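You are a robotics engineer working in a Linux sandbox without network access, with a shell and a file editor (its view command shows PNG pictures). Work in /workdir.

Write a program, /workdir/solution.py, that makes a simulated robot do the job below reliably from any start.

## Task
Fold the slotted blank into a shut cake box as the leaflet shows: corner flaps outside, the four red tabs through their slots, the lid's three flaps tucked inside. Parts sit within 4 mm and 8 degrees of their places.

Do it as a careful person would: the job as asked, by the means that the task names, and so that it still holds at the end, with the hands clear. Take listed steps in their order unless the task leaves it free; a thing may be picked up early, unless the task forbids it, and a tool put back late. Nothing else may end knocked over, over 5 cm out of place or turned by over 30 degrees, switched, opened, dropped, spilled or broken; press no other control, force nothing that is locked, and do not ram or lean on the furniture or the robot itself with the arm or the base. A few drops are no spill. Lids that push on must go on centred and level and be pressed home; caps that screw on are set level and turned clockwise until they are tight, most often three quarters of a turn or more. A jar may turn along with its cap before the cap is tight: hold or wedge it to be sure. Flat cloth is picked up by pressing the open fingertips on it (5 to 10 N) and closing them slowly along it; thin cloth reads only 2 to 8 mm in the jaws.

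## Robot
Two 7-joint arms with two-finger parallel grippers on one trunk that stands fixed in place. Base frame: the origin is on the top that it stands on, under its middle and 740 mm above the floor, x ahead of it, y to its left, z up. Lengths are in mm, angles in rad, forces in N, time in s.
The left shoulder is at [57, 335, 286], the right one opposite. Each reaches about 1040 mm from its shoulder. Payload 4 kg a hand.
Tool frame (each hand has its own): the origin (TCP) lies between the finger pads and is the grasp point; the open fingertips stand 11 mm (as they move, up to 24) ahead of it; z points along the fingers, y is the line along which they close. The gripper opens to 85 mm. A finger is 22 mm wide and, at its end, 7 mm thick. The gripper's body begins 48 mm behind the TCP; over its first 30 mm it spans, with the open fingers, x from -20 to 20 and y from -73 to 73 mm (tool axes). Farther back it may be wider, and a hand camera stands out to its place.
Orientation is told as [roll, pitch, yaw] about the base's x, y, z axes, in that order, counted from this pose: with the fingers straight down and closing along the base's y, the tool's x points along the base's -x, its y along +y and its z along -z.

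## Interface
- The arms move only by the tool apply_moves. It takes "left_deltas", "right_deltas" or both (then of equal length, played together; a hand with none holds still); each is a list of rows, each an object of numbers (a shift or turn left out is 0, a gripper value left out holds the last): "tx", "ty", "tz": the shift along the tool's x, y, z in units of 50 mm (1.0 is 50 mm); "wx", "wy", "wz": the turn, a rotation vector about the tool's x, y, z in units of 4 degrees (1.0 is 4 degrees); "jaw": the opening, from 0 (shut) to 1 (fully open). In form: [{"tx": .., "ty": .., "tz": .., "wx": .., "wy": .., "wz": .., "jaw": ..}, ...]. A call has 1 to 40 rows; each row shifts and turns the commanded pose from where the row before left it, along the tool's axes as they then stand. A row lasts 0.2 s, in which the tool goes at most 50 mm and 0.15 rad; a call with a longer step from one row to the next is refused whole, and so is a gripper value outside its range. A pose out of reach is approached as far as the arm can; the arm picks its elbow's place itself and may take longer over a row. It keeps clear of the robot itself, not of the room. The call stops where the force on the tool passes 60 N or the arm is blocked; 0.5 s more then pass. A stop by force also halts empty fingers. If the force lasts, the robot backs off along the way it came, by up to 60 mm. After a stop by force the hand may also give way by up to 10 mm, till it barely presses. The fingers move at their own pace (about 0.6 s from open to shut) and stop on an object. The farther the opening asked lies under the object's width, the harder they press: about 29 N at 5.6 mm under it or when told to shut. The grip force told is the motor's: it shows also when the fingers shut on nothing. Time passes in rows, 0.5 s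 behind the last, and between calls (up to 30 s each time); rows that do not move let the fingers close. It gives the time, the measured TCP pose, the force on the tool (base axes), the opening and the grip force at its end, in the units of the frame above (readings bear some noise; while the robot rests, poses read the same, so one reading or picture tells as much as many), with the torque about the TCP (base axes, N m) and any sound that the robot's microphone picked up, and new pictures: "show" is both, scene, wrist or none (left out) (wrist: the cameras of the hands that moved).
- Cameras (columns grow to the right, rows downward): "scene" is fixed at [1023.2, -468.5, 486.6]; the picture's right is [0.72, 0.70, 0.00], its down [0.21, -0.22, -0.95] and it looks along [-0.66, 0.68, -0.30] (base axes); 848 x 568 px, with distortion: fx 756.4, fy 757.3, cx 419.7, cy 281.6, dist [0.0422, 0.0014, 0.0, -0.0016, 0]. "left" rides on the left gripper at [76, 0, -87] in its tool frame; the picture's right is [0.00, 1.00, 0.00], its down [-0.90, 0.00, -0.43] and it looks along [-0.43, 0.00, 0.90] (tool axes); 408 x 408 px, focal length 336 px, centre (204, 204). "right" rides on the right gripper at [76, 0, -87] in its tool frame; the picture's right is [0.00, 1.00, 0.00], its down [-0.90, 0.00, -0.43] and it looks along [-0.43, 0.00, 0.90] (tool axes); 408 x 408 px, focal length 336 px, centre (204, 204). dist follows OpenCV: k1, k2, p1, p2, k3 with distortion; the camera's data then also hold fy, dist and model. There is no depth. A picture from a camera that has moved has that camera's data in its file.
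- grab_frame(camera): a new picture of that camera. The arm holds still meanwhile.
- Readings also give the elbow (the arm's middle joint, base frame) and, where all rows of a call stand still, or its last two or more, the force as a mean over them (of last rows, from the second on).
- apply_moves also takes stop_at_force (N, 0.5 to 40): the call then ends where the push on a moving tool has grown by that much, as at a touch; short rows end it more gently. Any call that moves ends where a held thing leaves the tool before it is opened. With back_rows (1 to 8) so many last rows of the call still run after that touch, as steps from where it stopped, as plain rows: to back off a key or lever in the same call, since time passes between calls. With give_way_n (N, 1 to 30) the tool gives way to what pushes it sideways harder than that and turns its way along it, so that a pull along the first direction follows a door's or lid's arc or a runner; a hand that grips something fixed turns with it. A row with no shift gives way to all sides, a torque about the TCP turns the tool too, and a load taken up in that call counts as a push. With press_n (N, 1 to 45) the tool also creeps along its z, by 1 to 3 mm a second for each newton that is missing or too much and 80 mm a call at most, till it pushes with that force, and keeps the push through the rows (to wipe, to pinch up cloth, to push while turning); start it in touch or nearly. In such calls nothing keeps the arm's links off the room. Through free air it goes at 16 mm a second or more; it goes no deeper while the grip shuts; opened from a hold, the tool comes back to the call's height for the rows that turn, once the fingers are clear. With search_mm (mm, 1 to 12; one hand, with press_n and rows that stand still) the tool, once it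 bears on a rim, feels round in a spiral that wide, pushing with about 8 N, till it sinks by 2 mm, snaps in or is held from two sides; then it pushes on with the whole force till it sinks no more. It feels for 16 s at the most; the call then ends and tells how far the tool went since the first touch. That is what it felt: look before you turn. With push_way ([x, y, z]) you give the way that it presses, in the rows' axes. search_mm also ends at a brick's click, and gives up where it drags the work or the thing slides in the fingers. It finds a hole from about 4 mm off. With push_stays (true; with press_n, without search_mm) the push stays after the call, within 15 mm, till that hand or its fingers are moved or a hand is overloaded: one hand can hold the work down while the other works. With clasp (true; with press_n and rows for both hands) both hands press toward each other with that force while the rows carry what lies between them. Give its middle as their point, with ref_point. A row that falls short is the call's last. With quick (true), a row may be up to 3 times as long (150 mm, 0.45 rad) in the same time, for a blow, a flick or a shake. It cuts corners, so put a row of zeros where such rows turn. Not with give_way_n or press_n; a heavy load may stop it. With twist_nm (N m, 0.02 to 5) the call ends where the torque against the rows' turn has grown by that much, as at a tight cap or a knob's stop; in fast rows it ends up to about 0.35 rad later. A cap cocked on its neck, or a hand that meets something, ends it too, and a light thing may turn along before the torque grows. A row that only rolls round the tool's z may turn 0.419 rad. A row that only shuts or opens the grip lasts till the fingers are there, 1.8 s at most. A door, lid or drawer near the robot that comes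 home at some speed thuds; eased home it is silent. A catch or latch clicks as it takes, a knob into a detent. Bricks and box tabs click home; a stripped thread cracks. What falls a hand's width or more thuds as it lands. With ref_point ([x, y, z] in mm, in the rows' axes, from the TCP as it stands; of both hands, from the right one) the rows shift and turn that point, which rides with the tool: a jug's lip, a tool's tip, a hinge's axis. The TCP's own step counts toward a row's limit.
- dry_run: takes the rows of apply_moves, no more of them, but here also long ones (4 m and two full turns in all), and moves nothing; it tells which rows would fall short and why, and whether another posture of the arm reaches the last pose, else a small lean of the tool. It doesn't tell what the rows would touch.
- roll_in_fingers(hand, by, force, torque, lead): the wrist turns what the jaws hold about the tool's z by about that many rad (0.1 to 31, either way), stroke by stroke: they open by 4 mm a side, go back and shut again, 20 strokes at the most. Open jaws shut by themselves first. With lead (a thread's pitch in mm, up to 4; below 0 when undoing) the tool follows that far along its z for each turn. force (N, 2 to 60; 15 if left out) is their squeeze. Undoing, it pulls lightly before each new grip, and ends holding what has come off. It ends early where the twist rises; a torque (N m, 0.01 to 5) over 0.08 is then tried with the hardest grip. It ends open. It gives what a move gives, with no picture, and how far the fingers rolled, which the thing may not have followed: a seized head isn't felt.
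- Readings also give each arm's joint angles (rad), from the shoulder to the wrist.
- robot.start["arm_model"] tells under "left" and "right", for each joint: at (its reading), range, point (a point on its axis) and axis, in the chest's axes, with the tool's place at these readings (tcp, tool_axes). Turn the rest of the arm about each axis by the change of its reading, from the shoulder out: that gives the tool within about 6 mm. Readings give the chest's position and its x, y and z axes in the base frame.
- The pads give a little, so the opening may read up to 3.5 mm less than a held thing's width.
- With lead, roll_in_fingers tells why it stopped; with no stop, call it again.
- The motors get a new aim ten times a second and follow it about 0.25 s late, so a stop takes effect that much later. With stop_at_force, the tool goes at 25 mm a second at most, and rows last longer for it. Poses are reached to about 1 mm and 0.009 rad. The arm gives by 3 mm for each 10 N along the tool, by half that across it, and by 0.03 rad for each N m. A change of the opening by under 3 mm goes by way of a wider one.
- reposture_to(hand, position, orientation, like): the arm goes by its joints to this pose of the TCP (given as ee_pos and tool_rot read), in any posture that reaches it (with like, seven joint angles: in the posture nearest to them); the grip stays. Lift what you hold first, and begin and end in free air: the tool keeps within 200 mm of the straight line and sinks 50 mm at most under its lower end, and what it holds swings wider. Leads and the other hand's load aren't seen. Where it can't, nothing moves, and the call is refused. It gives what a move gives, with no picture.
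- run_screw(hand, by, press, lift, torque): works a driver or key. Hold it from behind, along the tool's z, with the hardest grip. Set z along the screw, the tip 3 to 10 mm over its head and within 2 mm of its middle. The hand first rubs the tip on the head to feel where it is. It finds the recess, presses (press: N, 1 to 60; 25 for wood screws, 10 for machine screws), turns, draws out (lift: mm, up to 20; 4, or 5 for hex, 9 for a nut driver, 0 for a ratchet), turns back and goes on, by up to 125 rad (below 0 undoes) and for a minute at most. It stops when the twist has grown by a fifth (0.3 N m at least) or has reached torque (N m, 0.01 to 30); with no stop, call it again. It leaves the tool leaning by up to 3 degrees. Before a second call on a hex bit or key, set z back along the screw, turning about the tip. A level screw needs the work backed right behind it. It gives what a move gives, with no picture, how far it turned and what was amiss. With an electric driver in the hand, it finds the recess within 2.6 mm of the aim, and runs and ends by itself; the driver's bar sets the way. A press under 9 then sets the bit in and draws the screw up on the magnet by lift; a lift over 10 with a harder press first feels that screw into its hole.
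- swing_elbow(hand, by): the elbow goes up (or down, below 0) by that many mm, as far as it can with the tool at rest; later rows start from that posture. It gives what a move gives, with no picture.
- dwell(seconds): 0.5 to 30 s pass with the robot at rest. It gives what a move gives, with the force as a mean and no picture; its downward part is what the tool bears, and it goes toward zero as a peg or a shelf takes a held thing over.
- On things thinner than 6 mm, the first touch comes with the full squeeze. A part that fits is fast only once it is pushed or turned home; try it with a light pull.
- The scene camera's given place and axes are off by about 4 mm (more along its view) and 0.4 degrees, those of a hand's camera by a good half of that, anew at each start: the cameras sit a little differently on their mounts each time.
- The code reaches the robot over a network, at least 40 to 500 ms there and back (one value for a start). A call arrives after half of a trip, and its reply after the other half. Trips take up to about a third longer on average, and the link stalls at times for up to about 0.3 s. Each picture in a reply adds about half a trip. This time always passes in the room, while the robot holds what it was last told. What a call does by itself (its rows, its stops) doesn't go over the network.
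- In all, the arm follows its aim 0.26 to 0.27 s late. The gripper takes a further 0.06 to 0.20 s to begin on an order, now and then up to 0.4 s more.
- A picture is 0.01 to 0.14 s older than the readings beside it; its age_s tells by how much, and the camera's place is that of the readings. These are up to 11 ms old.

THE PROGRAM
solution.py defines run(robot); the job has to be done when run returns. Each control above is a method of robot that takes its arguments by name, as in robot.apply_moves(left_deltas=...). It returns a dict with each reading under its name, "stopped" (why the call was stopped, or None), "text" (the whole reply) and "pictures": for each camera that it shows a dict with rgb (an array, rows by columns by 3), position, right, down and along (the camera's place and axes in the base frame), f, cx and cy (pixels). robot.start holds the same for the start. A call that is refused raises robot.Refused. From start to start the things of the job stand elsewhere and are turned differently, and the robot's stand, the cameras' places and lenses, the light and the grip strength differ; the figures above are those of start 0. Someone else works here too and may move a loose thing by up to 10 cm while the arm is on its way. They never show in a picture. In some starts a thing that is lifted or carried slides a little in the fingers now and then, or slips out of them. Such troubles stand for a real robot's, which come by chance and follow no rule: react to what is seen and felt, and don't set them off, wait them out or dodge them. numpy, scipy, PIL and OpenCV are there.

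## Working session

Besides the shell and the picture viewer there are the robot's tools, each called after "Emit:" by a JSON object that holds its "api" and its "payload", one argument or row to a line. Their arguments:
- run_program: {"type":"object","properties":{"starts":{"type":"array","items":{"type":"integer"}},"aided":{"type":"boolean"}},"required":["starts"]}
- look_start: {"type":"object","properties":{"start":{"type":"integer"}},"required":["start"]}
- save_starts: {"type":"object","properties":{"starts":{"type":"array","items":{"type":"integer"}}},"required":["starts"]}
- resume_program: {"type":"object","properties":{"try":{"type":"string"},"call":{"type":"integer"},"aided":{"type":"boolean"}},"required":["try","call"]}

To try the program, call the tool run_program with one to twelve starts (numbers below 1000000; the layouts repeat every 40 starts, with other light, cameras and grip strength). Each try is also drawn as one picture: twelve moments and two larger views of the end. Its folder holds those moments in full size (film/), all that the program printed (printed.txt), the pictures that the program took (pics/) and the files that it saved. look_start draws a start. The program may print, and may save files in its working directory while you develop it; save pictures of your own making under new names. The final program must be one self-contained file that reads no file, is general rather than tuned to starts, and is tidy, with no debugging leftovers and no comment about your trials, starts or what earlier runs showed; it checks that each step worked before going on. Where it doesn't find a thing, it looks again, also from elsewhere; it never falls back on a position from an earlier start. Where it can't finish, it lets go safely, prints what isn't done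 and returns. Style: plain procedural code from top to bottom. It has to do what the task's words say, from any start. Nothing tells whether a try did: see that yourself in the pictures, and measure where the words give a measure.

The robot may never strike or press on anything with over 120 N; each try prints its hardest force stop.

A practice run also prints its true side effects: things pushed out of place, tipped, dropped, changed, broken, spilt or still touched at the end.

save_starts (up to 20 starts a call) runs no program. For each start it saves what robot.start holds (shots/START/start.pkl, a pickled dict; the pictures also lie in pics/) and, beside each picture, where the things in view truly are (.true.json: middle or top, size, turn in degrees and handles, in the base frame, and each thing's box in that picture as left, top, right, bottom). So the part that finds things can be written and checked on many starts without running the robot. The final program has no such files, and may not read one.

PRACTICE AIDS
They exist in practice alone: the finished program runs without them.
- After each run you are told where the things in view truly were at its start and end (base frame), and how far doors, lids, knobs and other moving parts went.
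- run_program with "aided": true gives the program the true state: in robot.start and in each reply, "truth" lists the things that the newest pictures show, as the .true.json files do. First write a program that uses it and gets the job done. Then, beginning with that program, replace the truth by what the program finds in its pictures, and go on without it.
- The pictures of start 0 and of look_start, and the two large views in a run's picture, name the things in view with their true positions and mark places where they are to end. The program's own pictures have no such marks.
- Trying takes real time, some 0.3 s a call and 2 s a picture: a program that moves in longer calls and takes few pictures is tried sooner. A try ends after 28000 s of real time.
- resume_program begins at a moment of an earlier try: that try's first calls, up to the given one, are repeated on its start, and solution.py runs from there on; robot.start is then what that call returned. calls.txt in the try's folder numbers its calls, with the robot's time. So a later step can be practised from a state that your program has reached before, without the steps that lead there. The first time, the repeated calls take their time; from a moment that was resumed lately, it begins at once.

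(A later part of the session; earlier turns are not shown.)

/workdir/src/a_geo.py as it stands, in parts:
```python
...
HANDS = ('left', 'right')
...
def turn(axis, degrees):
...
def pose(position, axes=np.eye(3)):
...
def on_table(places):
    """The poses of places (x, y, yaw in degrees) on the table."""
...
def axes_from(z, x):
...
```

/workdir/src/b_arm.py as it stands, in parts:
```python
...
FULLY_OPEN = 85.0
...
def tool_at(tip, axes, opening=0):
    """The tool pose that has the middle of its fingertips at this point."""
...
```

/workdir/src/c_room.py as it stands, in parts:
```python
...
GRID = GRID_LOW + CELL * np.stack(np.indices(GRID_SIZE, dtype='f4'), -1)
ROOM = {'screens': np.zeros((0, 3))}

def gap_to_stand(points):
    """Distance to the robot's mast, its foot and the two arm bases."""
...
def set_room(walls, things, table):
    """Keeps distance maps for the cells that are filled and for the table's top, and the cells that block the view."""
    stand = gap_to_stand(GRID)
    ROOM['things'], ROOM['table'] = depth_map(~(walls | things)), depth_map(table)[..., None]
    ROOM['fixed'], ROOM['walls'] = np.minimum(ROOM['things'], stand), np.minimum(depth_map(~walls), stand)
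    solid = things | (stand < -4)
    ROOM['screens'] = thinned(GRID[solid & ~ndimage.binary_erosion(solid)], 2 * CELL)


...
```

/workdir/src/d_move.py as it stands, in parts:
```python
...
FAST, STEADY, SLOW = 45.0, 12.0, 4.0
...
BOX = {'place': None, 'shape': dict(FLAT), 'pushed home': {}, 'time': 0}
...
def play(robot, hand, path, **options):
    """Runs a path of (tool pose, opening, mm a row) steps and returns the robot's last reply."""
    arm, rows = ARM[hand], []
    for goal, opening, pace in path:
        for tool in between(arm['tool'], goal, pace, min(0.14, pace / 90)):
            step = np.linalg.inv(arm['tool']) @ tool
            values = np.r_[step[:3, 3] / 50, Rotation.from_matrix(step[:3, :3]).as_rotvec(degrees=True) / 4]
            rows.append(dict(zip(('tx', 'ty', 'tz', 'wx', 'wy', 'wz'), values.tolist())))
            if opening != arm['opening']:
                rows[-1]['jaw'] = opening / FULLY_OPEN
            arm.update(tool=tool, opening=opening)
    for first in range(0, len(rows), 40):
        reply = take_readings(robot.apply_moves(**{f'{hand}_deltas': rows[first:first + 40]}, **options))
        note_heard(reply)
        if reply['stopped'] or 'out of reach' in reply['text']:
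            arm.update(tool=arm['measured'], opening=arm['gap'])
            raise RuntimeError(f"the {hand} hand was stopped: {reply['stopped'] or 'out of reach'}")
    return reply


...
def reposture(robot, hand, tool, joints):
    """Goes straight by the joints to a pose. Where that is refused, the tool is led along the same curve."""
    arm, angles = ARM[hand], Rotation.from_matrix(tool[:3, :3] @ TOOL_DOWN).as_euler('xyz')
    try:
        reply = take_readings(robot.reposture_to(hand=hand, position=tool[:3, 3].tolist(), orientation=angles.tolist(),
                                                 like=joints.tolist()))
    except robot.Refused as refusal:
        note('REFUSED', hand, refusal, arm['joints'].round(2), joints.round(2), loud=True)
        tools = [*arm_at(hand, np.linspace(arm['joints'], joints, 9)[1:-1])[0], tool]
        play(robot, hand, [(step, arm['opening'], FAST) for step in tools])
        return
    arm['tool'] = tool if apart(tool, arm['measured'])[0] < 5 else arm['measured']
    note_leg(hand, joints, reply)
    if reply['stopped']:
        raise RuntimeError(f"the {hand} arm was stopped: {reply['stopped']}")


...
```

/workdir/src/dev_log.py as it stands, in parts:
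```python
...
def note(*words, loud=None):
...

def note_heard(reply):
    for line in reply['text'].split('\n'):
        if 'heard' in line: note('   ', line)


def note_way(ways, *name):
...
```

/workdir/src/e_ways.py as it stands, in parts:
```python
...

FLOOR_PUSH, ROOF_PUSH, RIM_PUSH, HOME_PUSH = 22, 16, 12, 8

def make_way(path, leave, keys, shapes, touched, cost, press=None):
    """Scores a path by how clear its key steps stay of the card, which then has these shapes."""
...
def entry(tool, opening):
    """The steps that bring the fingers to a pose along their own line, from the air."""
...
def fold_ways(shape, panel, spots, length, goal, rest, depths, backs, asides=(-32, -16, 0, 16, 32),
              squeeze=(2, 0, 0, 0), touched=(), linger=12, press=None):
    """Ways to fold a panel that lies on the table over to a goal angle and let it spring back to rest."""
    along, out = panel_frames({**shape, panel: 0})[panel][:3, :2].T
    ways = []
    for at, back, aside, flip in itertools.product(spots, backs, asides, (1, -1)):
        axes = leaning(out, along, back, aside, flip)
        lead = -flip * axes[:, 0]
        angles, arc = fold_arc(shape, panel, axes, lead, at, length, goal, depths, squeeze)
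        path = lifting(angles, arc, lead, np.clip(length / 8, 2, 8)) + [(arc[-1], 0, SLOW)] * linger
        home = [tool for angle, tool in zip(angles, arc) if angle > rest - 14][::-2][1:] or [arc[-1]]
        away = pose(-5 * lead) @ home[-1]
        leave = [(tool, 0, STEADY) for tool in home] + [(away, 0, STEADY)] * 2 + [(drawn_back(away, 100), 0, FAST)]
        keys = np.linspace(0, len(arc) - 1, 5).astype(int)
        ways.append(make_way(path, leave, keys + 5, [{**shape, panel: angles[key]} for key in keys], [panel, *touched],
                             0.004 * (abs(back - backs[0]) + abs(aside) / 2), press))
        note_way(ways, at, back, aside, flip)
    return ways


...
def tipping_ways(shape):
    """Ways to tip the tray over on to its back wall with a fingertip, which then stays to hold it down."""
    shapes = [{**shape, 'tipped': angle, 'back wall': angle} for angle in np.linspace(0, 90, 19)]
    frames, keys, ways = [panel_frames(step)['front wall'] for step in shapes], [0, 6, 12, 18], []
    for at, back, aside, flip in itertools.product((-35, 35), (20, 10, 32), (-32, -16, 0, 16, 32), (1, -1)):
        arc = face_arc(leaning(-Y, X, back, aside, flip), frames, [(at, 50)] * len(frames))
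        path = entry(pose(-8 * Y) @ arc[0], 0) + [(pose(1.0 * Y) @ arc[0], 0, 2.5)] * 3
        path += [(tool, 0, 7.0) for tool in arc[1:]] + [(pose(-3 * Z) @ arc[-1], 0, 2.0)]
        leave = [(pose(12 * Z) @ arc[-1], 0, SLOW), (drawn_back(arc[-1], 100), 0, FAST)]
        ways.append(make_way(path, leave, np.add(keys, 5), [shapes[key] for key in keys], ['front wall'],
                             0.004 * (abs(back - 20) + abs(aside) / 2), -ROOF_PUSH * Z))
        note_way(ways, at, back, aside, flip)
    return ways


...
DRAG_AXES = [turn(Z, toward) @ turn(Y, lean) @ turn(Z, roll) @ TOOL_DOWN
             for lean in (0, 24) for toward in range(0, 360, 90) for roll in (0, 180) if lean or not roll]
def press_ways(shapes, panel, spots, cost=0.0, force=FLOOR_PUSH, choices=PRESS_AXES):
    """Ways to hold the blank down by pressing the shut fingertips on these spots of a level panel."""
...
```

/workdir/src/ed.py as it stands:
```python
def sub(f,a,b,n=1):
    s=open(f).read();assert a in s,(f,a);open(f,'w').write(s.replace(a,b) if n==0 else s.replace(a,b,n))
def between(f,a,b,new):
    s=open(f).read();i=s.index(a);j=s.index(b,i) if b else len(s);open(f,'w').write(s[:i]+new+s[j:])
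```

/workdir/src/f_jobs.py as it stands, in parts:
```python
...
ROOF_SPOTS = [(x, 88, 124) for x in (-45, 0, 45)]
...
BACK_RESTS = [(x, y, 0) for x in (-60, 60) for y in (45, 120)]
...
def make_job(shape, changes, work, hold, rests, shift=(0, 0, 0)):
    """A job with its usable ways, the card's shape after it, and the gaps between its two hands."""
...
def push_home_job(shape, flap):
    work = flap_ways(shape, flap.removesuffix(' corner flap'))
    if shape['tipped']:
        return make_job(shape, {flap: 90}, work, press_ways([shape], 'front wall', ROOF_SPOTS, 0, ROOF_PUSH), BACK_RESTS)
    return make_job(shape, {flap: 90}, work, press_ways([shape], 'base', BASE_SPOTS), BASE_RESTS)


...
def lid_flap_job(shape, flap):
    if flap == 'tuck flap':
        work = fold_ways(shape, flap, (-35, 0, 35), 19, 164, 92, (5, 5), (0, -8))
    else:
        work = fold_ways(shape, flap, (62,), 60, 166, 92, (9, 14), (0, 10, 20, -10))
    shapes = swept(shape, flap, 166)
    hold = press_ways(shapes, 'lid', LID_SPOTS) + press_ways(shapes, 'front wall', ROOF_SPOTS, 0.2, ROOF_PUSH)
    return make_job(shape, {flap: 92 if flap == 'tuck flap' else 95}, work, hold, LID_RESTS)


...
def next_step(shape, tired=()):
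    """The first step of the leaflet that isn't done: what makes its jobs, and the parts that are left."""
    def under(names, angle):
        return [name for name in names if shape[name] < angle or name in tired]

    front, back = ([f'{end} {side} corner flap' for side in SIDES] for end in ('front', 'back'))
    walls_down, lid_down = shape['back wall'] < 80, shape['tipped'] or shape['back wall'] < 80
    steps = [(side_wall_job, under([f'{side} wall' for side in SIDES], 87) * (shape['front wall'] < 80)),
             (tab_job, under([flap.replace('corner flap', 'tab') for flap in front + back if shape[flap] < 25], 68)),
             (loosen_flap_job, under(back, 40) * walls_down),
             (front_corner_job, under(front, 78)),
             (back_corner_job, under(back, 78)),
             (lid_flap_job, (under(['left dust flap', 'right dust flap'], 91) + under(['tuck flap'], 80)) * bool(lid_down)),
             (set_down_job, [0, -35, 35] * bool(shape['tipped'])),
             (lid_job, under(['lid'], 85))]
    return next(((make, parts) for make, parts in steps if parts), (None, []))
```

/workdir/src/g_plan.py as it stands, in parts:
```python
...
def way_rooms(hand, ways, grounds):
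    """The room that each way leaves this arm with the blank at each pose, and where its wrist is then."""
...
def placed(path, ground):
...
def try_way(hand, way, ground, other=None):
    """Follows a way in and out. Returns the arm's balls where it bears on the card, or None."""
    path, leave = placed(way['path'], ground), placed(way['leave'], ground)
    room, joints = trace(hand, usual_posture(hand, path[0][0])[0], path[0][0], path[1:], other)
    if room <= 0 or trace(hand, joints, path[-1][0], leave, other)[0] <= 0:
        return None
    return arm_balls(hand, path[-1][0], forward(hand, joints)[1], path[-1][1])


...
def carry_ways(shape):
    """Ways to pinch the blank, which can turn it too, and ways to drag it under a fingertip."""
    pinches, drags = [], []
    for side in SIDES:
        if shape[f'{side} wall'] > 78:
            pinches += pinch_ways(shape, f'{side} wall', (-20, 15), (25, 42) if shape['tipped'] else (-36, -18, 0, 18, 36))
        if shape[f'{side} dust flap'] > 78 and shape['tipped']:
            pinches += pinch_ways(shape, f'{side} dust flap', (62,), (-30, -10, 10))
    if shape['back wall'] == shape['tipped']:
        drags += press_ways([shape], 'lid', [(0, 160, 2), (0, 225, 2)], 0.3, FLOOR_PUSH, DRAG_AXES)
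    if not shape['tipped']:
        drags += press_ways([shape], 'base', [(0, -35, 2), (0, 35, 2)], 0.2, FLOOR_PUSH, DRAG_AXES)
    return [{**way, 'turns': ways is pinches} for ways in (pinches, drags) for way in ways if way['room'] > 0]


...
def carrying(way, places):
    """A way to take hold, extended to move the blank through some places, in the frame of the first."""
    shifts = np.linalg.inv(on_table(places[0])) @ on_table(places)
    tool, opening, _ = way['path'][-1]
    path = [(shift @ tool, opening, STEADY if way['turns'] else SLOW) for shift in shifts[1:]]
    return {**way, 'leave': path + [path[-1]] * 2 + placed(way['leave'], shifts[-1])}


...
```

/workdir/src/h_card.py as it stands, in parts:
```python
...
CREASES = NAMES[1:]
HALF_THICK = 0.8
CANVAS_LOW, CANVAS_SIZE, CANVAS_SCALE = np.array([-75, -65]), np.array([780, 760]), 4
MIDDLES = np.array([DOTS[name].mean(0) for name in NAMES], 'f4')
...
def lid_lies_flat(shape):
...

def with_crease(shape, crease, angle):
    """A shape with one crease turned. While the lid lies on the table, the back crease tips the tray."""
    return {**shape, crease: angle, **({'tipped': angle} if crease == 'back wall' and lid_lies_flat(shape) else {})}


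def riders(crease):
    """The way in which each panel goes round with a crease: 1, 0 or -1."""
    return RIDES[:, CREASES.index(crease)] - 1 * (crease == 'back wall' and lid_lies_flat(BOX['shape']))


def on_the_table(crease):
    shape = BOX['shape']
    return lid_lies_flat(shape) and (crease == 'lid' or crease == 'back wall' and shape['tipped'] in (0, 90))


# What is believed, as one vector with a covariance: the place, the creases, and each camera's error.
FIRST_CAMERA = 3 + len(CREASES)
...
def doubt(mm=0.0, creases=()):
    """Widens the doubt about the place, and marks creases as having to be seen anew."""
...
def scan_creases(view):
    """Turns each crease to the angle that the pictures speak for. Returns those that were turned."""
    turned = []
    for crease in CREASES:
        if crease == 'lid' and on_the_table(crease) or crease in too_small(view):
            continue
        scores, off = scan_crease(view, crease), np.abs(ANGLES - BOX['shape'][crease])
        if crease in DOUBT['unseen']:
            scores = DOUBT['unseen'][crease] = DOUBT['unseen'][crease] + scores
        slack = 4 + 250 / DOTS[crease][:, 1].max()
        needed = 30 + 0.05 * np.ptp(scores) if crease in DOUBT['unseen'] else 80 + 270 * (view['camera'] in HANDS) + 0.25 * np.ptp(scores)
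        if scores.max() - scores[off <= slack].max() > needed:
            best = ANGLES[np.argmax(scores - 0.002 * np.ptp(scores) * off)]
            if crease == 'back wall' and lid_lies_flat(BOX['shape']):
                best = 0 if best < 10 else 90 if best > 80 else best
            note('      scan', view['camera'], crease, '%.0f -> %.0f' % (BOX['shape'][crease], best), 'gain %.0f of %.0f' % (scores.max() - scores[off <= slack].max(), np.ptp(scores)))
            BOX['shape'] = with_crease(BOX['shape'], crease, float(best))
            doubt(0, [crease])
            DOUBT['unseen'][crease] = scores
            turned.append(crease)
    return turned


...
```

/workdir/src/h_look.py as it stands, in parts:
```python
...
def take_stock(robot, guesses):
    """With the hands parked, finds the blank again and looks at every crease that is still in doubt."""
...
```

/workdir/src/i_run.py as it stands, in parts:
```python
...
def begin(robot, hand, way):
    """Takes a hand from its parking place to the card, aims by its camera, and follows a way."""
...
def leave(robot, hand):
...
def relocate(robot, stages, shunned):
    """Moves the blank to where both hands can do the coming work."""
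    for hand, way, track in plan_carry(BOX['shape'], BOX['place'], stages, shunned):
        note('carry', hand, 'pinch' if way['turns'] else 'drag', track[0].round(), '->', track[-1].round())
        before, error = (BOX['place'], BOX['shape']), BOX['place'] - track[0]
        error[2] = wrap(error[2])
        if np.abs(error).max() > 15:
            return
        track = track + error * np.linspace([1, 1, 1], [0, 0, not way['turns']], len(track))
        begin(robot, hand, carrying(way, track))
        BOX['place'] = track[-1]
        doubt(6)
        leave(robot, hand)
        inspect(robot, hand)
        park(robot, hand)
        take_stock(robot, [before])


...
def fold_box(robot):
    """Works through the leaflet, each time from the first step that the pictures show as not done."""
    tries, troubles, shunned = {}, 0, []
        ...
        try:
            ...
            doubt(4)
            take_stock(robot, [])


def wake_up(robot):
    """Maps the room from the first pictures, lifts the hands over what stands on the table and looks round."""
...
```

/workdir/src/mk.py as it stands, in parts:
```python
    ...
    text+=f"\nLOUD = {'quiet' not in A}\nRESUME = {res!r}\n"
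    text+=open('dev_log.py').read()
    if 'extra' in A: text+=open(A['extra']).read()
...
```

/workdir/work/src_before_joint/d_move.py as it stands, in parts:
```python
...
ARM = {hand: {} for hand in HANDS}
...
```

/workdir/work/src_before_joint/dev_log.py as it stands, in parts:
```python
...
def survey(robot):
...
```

```bash
cd /workdir/src; python - <<'E'
from ed import *
# straddle
s=open('e_ways.py').read().rstrip('\n')+'''


def straddle_ways(shape):
    """Ways to take the tipped tray from above, with the jaws across its front wall."""
    ways = []
    for at, lean, flip in itertools.product((-35, 35), (0, -18, 18, -34, 34), (1, -1)):
        tool = tool_at(np.array([at, 94, 102]), turn(Y, lean) @ axes_from(-Z, flip * X), 67)
        path = entry(tool, FULLY_OPEN)
        ways.append(make_way(path + [(tool, 64, SLOW)] * 2, [(tool, FULLY_OPEN, SLOW)] * 2 + path[1::-1], [3], [shape],
                             ['front wall', 'base'], 0.003 * abs(lean)))
        note_way(ways, 'straddle', at, lean, flip)
    return ways
'''
open('e_ways.py','w').write(s)
sub('g_plan.py',"    pinches, drags = [], []\n","    pinches, drags = straddle_ways(shape) if shape['tipped'] == 90 else [], []\n")
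sub('g_plan.py',"shape[f'{side} dust flap'] > 78 and shape['tipped']:","shape[f'{side} dust flap'] > 78 and shape['tipped'] == 90:")
# half tipped
sub('e_ways.py',"for angle in np.linspace(0, 90, 19)]","for angle in np.linspace(shape['tipped'], 90, 19)]")
sub('e_ways.py',"path = entry(pose(-8 * Y) @ arc[0], 0) + [(pose(1.0 * Y) @ arc[0], 0, 2.5)] * 3","inward = frames[0][:3, 2]\n        path = entry(pose(-8 * inward) @ arc[0], 0) + [(pose(inward) @ arc[0], 0, 2.5)] * 3")
sub('f_jobs.py',"""    if shape['tipped']:
        return make_job(shape, {flap: 90}, work, press_ways([shape], 'front wall', ROOF_SPOTS, 0, ROOF_PUSH), BACK_RESTS)
    rests""","""    if shape['tipped'] == 90:
        return make_job(shape, {flap: 90}, work, press_ways([shape], 'front wall', ROOF_SPOTS, 0, ROOF_PUSH), BACK_RESTS)
    rests""")
sub('f_jobs.py',"(front_corner_job, under(front, 78)),","(front_corner_job, under(front, 78) * (shape['tipped'] in (0, 90))),")
sub('f_jobs.py',"(back_corner_job, under(back, 78)),","(back_corner_job, under(back, 78) or back * (shape['tipped'] not in (0, 90))),")
# locked creases
between('h_card.py',"def with_crease(","def riders(",'''def with_crease(shape, crease, angle):
    """A shape with one crease turned. Only the tabs can keep some creases near the square, and then they
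    are square. While the lid lies on the table, the back crease tips the tray."""
    angle = 90 if crease in LOCKING and angle > 81 else 0 if crease == 'back wall' and angle < 10 else min(max(angle, -2), 128)
    return {**shape, crease: angle, **({'tipped': angle} if crease == 'back wall' and lid_lies_flat(shape) else {})}


''')
between('h_card.py',"def on_the_table(","# What is believed",'''def is_fixed(crease):
    """Whether a tab or the table holds a crease at the angle believed."""
    shape = BOX['shape']
    return (crease in LOCKING and shape[crease] == 90 or crease == 'lid' and lid_lies_flat(shape)
            or crease == 'back wall' and shape[crease] == 0)


''')
sub('h_card.py',"on_the_table(","is_fixed(",0)
sub('h_card.py',"HALF_THICK = 0.8\n","LOCKING = ['front wall', 'back wall'] + [name for name in CREASES if 'corner' in name]\nHALF_THICK = 0.8\n")
between('h_card.py',"            if crease == 'back wall' and lid_lies_flat(BOX['shape']):\n                best =","            note('      scan'","")
# double stroke
sub('e_ways.py',"squeeze=(2, 0, 0, 0), touched=(), linger=12, press=None):","squeeze=(2, 0, 0, 0), touched=(), linger=12, strokes=1, press=None):")
sub('e_ways.py',"""        home = [tool for angle, tool in zip(angles, arc) if angle > rest - 14][::-2][1:] or [arc[-1]]
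""","""        home = [tool for angle, tool in zip(angles, arc) if angle > rest - 14][::-2][1:] or [arc[-1]]
        path += ([(tool, 0, STEADY) for tool in home + home[::-1]] + [(arc[-1], 0, SLOW)] * (1 + linger)) * (strokes - 1)
""")
sub('f_jobs.py',"60, 166, 92, (9, 14), (0, 10, 20, -10))","60, 164, 92, (9, 14), (0, 10, 20, -10), strokes=2)")
sub('f_jobs.py',"92 if flap == 'tuck flap' else 95}","86 if flap == 'tuck flap' else 94}")
# survey after a stop
sub('d_move.py',"            arm.update(tool=arm['measured'], opening=arm['gap'])\n","            arm.update(tool=arm['measured'], opening=arm['gap'])\n            ROOM['in doubt'] = bool(reply['stopped'])\n")
sub('d_move.py',"    if reply['stopped']:\n        raise RuntimeError(f\"the {hand} arm","    if reply['stopped']:\n        ROOM['in doubt'] = True\n        raise RuntimeError(f\"the {hand} arm")
sub('c_room.py',"ROOM = {'screens': np.zeros((0, 3))}","ROOM = {'screens': np.zeros((0, 3)), 'in doubt': False}")
sub('c_room.py',"    stand = gap_to_stand(GRID)\n","    stand, ROOM['in doubt'] = gap_to_stand(GRID), False\n")
sub('i_run.py',"""            take_stock(robot, [])
""","""            take_stock(robot, [])
            if ROOM['in doubt']:
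                survey(robot, [], [(BOX['place'], BOX['shape'])])
""")
sub('dev_log.py',"def note_heard(reply):\n","def note_heard(reply):\n    for hand in HANDS:\n        if np.linalg.norm(reply[hand + '_wrist_force']) > 33: note('      FORCE', hand, reply[hand + '_wrist_force'])\n")
E
grep -n "is_fixed" *.py | grep -v ^t | cut -c1-150; python t17.py 037_start9 332 | cut -c1-400 | head -6
cat > x_drag.py <<'E'


plain_play = play


def play(robot, hand, path, **options):
    if options or not ARM[hand].get('way') or ARM[hand]['way'].get('turns', True) or len(path) < 8:
        return plain_play(robot, hand, path, **options)
    for step in path:
        reply = plain_play(robot, hand, [step])
        a = ARM[hand]
        note('   drag', a['tool'][:3, 3].round(1), (a['measured'] - a['tool'])[:3, 3].round(1), a['force'].round(), a['joints'].round(2))
    return reply


def fold_box(robot):
    ground = on_table(BOX['place'])
    ways = [w for w in carry_ways(BOX['shape']) if w['name'][0] == 'base' and w['name'][1][1] > 30 and w['name'][2][2] == -1]
    track = np.linspace(BOX['place'], [298, 218, BOX['place'][2]], 12)
    way = max(ways, key=lambda w: way_rooms('left', [w], on_table(track))[0].min())
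    begin(robot, 'left', carrying(way, track))
    leave(robot, 'left')
E
python mk.py resume=037_start33:22 extra=x_drag.py
```

```text
h_card.py:100:def is_fixed(crease):
h_card.py:122:        if not is_fixed(crease):
h_card.py:161:        jacobian[:, index] = np.radians(turning) * riders(crease)[RIM_PANEL[shown]] * (not is_fixed(crease))
h_card.py:228:        if crease == 'lid' and is_fixed(crease) or crease in too_small(view):
h_card.py:249:    spread = np.sqrt(DOUBT['covariance'][index, index]) * (not is_fixed(crease))
posture left -25 True [265. 260. 320.] [-0.1  0.4 -0.9] 0.8
posture right 0 False [ 325. -260.  320.] [-0.4  0.  -0.9] 2.3
[219.72 -79.82 156.17] {'t': 90, 'fw': 91, 'bw': 90, 'l': 0, 'tf': 83, 'lw': 87, 'ldf': 15, 'flcf': 92, 'flt': 87, 'blcf': 91, 'blt': 90, 'rw': 95, 'rdf': 15, 'frcf': 88, 'frt': 91, 'brcf': 90, 'brt': 89}
left [('straddl', -35, 0, 1, 0.75), ('straddl', -35, 18, 1, 0.9), ('straddl', -35, 18, -1, 0.9), ('straddl', 35, 0, 1, 0.88), ('straddl', 35, 0, -1, 0.88), ('straddl', 35, -18, 1, 0.67), ('straddl', 35, -18, -1, 0.21), ('straddl', 35, 18, 1, 1.01), ('straddl', 35, 18, -1, 1.01)] drags 0
right [('straddl', -35, -18, 1, 1.36), ('straddl', -35, -18, -1, 1.36), ('straddl', -35, -34, 1, 0.47), ('straddl', -35, -34, -1, 0.47), ('straddl', 35, -18, 1, 0.41), ('straddl', 35, -18, -1, 0.41), ('straddl', 35, -34, 1, 0.5), ('straddl', 35, -34, -1, 0.5)] drags 0
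left dust flap 16 284
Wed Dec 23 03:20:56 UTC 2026
2213 lines
```

Emit:
{"api": "resume_program", "payload": {
  "try": "037_start33",
  "call": 22
}}

```text
start 33: the program ran to its end; ended at 152 s after 21 calls; force stops 0; side effects: none; picture: runs/038_start33/film.png
truly, at the start (base frame, mm): sturdy cake box middle [198.0, -57.0, 1.0], turned 163.0 degrees; cake box leaflet middle [474.0, -238.0, 133.0], turned -82.0 degrees; sturdy cake box front left tab middle [323.0, -13.0, 12.0], turned to 16.0 degrees (shut 84.0, open 0.0); sturdy cake box front left corner flap middle [307.0, 6.0, 10.0], turned to 10.0 degrees (shut 90.0, open 0.0); green staff t-shirt middle [607.0, 243.0, 44.0], its own corners (two of the hem, then the upper outer ends) [[513.0, 235.0, 4.0], [617.0, 262.0, 2.0], [526.0, 114.0, 12.0], [538.0, 302.0, 1.0]], the middle of its top edge [717.0, 211.0, 5.0], 12% lying open; sturdy cake box left wall middle [296.0, -87.0, 9.0], turned to 14.0 degrees (shut 90.0, open 0.0); sturdy cake box front wall middle [226.0, 32.0, 8.0], turned to 12.0 degrees (shut 90.0, open 0.0); sturdy cake box back left tab middle [275.0, -165.0, 8.0], turned to 16.0 degrees (shut 84.0, open 0.0); sturdy cake box left dust flap middle [225.0, -262.0, 6.0], turned to 14.0 degrees (shut 90.0, open 0.0); sturdy cake box back left corner flap middle [252.0, -171.0, 3.0], turned to 10.0 degrees (shut 90.0, open 0.0); sturdy cake box front right corner flap middle [145.0, 56.0, 10.0], turned to 10.0 degrees (shut 90.0, open 0.0); sturdy cake box front right tab middle [121.0, 50.0, 12.0], turned to 16.0 degrees (shut 84.0, open 0.0); sturdy cake box lid middle [142.0, -236.0, 1.0], turned to -0.0 degrees (shut 90.0, open 0.0); sturdy cake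 box tuck flap middle [122.0, -303.0, 4.0], turned to 16.0 degrees (shut 90.0, open 0.0); sturdy cake box back wall middle [170.0, -147.0, 1.0], turned to -0.0 degrees (shut 90.0, open 0.0); sturdy cake box right wall middle [101.0, -26.0, 9.0], turned to 14.0 degrees (shut 90.0, open 0.0)
truly, at the end (base frame, mm): sturdy cake box middle [300.0, 211.0, 1.0], turned 163.0 degrees; sturdy cake box back wall middle [272.0, 121.0, 1.0], turned to 0.0 degrees (shut 90.0, open 0.0); sturdy cake box right wall middle [202.0, 241.0, 9.0], turned to 14.5 degrees (shut 90.0, open 0.0); sturdy cake box left wall middle [398.0, 181.0, 9.0], turned to 13.8 degrees (shut 90.0, open 0.0); sturdy cake box back right corner flap middle [191.0, 147.0, 3.0], turned to 10.0 degrees (shut 90.0, open 0.0); sturdy cake box back left corner flap middle [353.0, 97.0, 3.0], turned to 10.1 degrees (shut 90.0, open 0.0); sturdy cake box back right tab middle [175.0, 165.0, 8.0], turned to 16.0 degrees (shut 84.0, open 0.0); sturdy cake box front wall middle [328.0, 300.0, 7.0], turned to 11.7 degrees (shut 90.0, open 0.0); sturdy cake box front right corner flap middle [246.0, 324.0, 10.0], turned to 10.0 degrees (shut 90.0, open 0.0); sturdy cake box front right tab middle [223.0, 317.0, 12.0], turned to 16.0 degrees (shut 84.0, open 0.0); sturdy cake box front left corner flap middle [408.0, 274.0, 10.0], turned to 10.0 degrees (shut 90.0, open 0.0); sturdy cake box lid middle [244.0, 31.0, 1.0], turned to -0.0 degrees (shut 90.0, open 0.0); sturdy cake box right dust flap middle [161.0, 57.0, 6.0], turned to 14.0 degrees (shut 90.0, open 0.0); sturdy cake box left dust flap middle [327.0, 5.0, 6.0], turned to 14.0 degrees (shut 90.0, open 0.0); sturdy cake box tuck flap middle [223.0,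 -35.0, 4.0], turned to 16.0 degrees (shut 90.0, open 0.0); cake box leaflet middle [474.0, -238.0, 133.0], turned -82.0 degrees
truly, parts that move: sturdy cake box front left tab turns from 84 (shut) to 0 (open) degrees: 16 at the start, 16 to 16 on the way, 16 at the end; sturdy cake box front left corner flap turns from 90 (shut) to 0 (open) degrees: 10 at the start, 10 to 10 on the way, 10 at the end; sturdy cake box left wall turns from 90 (shut) to 0 (open) degrees: 14 at the start, 13.8 to 14 on the way, 13.8 at the end; sturdy cake box front wall turns from 90 (shut) to 0 (open) degrees: 12 at the start, 11.6 to 12 on the way, 11.7 at the end; sturdy cake box back left tab turns from 84 (shut) to 0 (open) degrees: 16 at the start, 16 to 16 on the way, 16 at the end; sturdy cake box left dust flap turns from 90 (shut) to 0 (open) degrees: 14 at the start, 14 to 14 on the way, 14 at the end; sturdy cake box back left corner flap turns from 90 (shut) to 0 (open) degrees: 10 at the start, 10 to 10.1 on the way, 10.1 at the end; sturdy cake box front right corner flap turns from 90 (shut) to 0 (open) degrees: 10 at the start, 10 to 10 on the way, 10 at the end
The box is folded and shut.
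 43  152 end t0 fw12 bw0 l0 tf16 lw13 ldf14 flcf10 flt16 blcf10 blt16 rw13 rdf14 frcf11 frt16 brcf10 brt16
```

```bash
cd /workdir/runs; grep "drag\|way" 038_start33/log.txt | sed 's/  */ /g' | cut -c1-130
```

```text
 28 123 way left base [ 0. 35. -2.] [ 0. 0. -1.] F [ 3. -4. 20.]
 29 125 drag [197.2 -65.9 15.5] [-0.7 -8.8 9.6] [-3. -6. 18.] [ 1.23 0.69 -0.02 1.94 0. 0.48 -0.93]
 30 128 drag [206.3 -40.9 15.5] [ 0.4 -7.7 9.6] [-3. -6. 18.] [ 1.18 0.67 -0.02 2.01 0.01 0.44 -0.9 ]
 31 130 drag [215.3 -15.9 15.5] [ 1.2 -8.1 9.5] [-3. -7. 19.] [ 1.12 0.65 -0.03 2.08 0.02 0.4 -0.86]
 32 132 drag [224.3 9.1 15.5] [ 1.7 -7.2 9.5] [-2. -7. 19.] [ 1.07 0.63 -0.03 2.14 0.03 0.36 -0.82]
 33 134 drag [233.4 34.1 15.5] [ 2.1 -7.8 9.5] [-3. -7. 20.] [ 1. 0.61 -0.04 2.19 0.04 0.32 -0.78]
 34 136 drag [242.4 59.1 15.5] [ 2. -8. 9.4] [-4. -8. 21.] [ 0.94 0.6 -0.05 2.24 0.06 0.28 -0.73]
 35 138 drag [251.4 84. 15.5] [ 2.6 -7.6 9.3] [-4. -9. 23.] [ 0.86 0.58 -0.06 2.29 0.08 0.25 -0.68]
 36 141 drag [260.5 109. 15.5] [ 3.3 -6.8 9.3] [-3. -8. 23.] [ 0.78 0.57 -0.06 2.33 0.11 0.22 -0.63]
 37 143 drag [269.5 134. 15.5] [ 3.3 -6.1 9.3] [-3. -9. 22.] [ 0.69 0.56 -0.07 2.37 0.13 0.2 -0.58]
 38 145 drag [278.5 159. 15.5] [ 4.2 -5.5 9.3] [-3. -8. 24.] [ 0.6 0.56 -0.08 2.4 0.17 0.18 -0.52]
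 39 148 drag [287.6 184. 15.5] [ 3.9 -5.2 9.3] [-4. -9. 24.] [ 0.5 0.56 -0.08 2.42 0.2 0.16 -0.46]
 40 148 drag [287.6 184. 15.5] [ 4. -4.8 9.3] [-4. -8. 24.] [ 0.5 0.56 -0.08 2.42 0.2 0.16 -0.46]
 41 150 drag [287.6 184. 15.5] [ 4.1 -4.8 9.5] [-3. -6. 24.] [ 0.5 0.56 -0.08 2.42 0.2 0.16 -0.46]
 42 151 drag [287.6 184. 29.5] [ 2. 0.1 -0.1] [ 0. 0. -0.] [ 0.5 0.54 -0.08 2.42 0.2 0.19 -0.46]
 43 152 drag [287.6 184. 121.5] [ 1.6 -0.2 -0.2] [-1. 1. -0.] [ 0.39 0.25 -0.21 2.32 0.09 0.58 -0.36]
```

```bash
cd /workdir/src; python - <<'E'
from ed import *
sub('g_plan.py',"""    path = [(shift @ tool, opening, STEADY if way['turns'] else SLOW) for shift in shifts[1:]]
    return {**way, 'leave': path + [path[-1]] * 2 + placed(way['leave'], shifts[-1])}""","""    path = [(shift @ tool, opening, STEADY if way['turns'] else 7.0) for shift in shifts[1:]]
    return {**way, 'carry': path + [path[-1]] * 2, 'leave': placed(way['leave'], shifts[-1])}""")
sub('g_plan.py',"placed(way['path'], ground), placed(way['leave'], ground)","placed(way['path'], ground), placed(way.get('carry', []) + way['leave'], ground)")
sub('g_plan.py',"0.3, FLOOR_PUSH, DRAG_AXES","0.3, DRAG_PUSH, DRAG_AXES")
sub('g_plan.py',"0.2, FLOOR_PUSH, DRAG_AXES","0.2, DRAG_PUSH, DRAG_AXES")
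sub('e_ways.py',"FLOOR_PUSH, ROOF_PUSH, RIM_PUSH, HOME_PUSH = 22, 16, 12, 8","FLOOR_PUSH, ROOF_PUSH, RIM_PUSH, DRAG_PUSH, HOME_PUSH = 22, 16, 12, 12, 8")
sub('i_run.py',"""        begin(robot, hand, carrying(way, track))
        BOX['place'] = track[-1]
        doubt(6)
""","""        way = carrying(way, track)
        begin(robot, hand, way)
        BOX['place'] = track[-1]
        doubt(6)
        play(robot, hand, placed(way['carry'], ARM[hand]['ground']), **({} if way['turns'] else {'press_n': DRAG_PUSH}))
""")
E
cat > sm <<'E'
#!/usr/bin/env python
"""sm RUN : one compact line per job for each start of a run"""
import sys,glob,re
S={'side_wall_job':'W','tab_job':'t','loosen_flap_job':'o','front_corner_job':'F','back_corner_job':'B','lid_flap_job':'D','set_down_job':'S','lid_job':'L'}
for d in sorted(sum([glob.glob(f'/workdir/runs/{r}*') for r in sys.argv[1:]],[])):
    out=[];last=None;true='';n={'scan':0,'MISFIT':0,'REFUSED':0,'look_closer':0,'FORCE':0,'resync':0};real=''
    for l in open(d+'/log.txt'):
        w=l.split()
        if len(w)<3: continue
        for k in n: n[k]+=k in w
        if w[2] in S:
            part=w[3:-2];last=''.join(x[0] for x in part);out.append(f'{S[w[2]]}{w[0]}:{last}')
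            if w[2]=='set_down_job': last='bw'
        elif w[2]=='carry': out.append('>' if 'pinch' in w else '~')
        elif 'click' in l and out: out[-1]+='*'
        elif w[2] in('TRUE','STATE'):
            if w[2]=='STATE': real=w[-1];seen=l
            else: true=l
            m=last and re.search(r' %s(-?\d+)'%last,l)
            if m and (w[2]=='TRUE' or not true): out[-1]+=m.group(1);last=None
        elif w[2]=='TROUBLE': out.append('!%s[%s]'%(w[0],' '.join(w[3:])[:60]))
        elif w[2]=='room' and len(out)>0: out.append('SURVEY')
        elif 'Error' in l: out.append(l.strip()[:80])
    print('##',d.split('/')[-1],' '.join(out),{k:v for k,v in n.items() if v},'real',real);print('   ',(true or seen).split(']')[-1].strip())
E
chmod +x sm; ./sm 037_start33; python mk.py
```

```text
## 037_start33 ~ !30[the left hand was stopped: stopped in row 9 (left hand): the] W56:rw93 W76:lw92 t94:flt90 t111:frt90 t128:brt88 t145:blt88 o161:blcf50 > o187:brcf47 F212:frcf*87 > F239:flcf*91 B262:blcf*91 > > B303:brcf*90 D320:ldf92 D338:tf89 D356:rdf92 S374:090 L384:l93 {'scan': 2, 'MISFIT': 1, 'look_closer': 2} real 1502
    fw89 bw90 l93 tf89 lw91 ldf92 flcf89 flt90 blcf90 blt88 rw90 rdf92 frcf88 frt90 brcf89 brt88
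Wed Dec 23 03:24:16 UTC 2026
2193 lines
```

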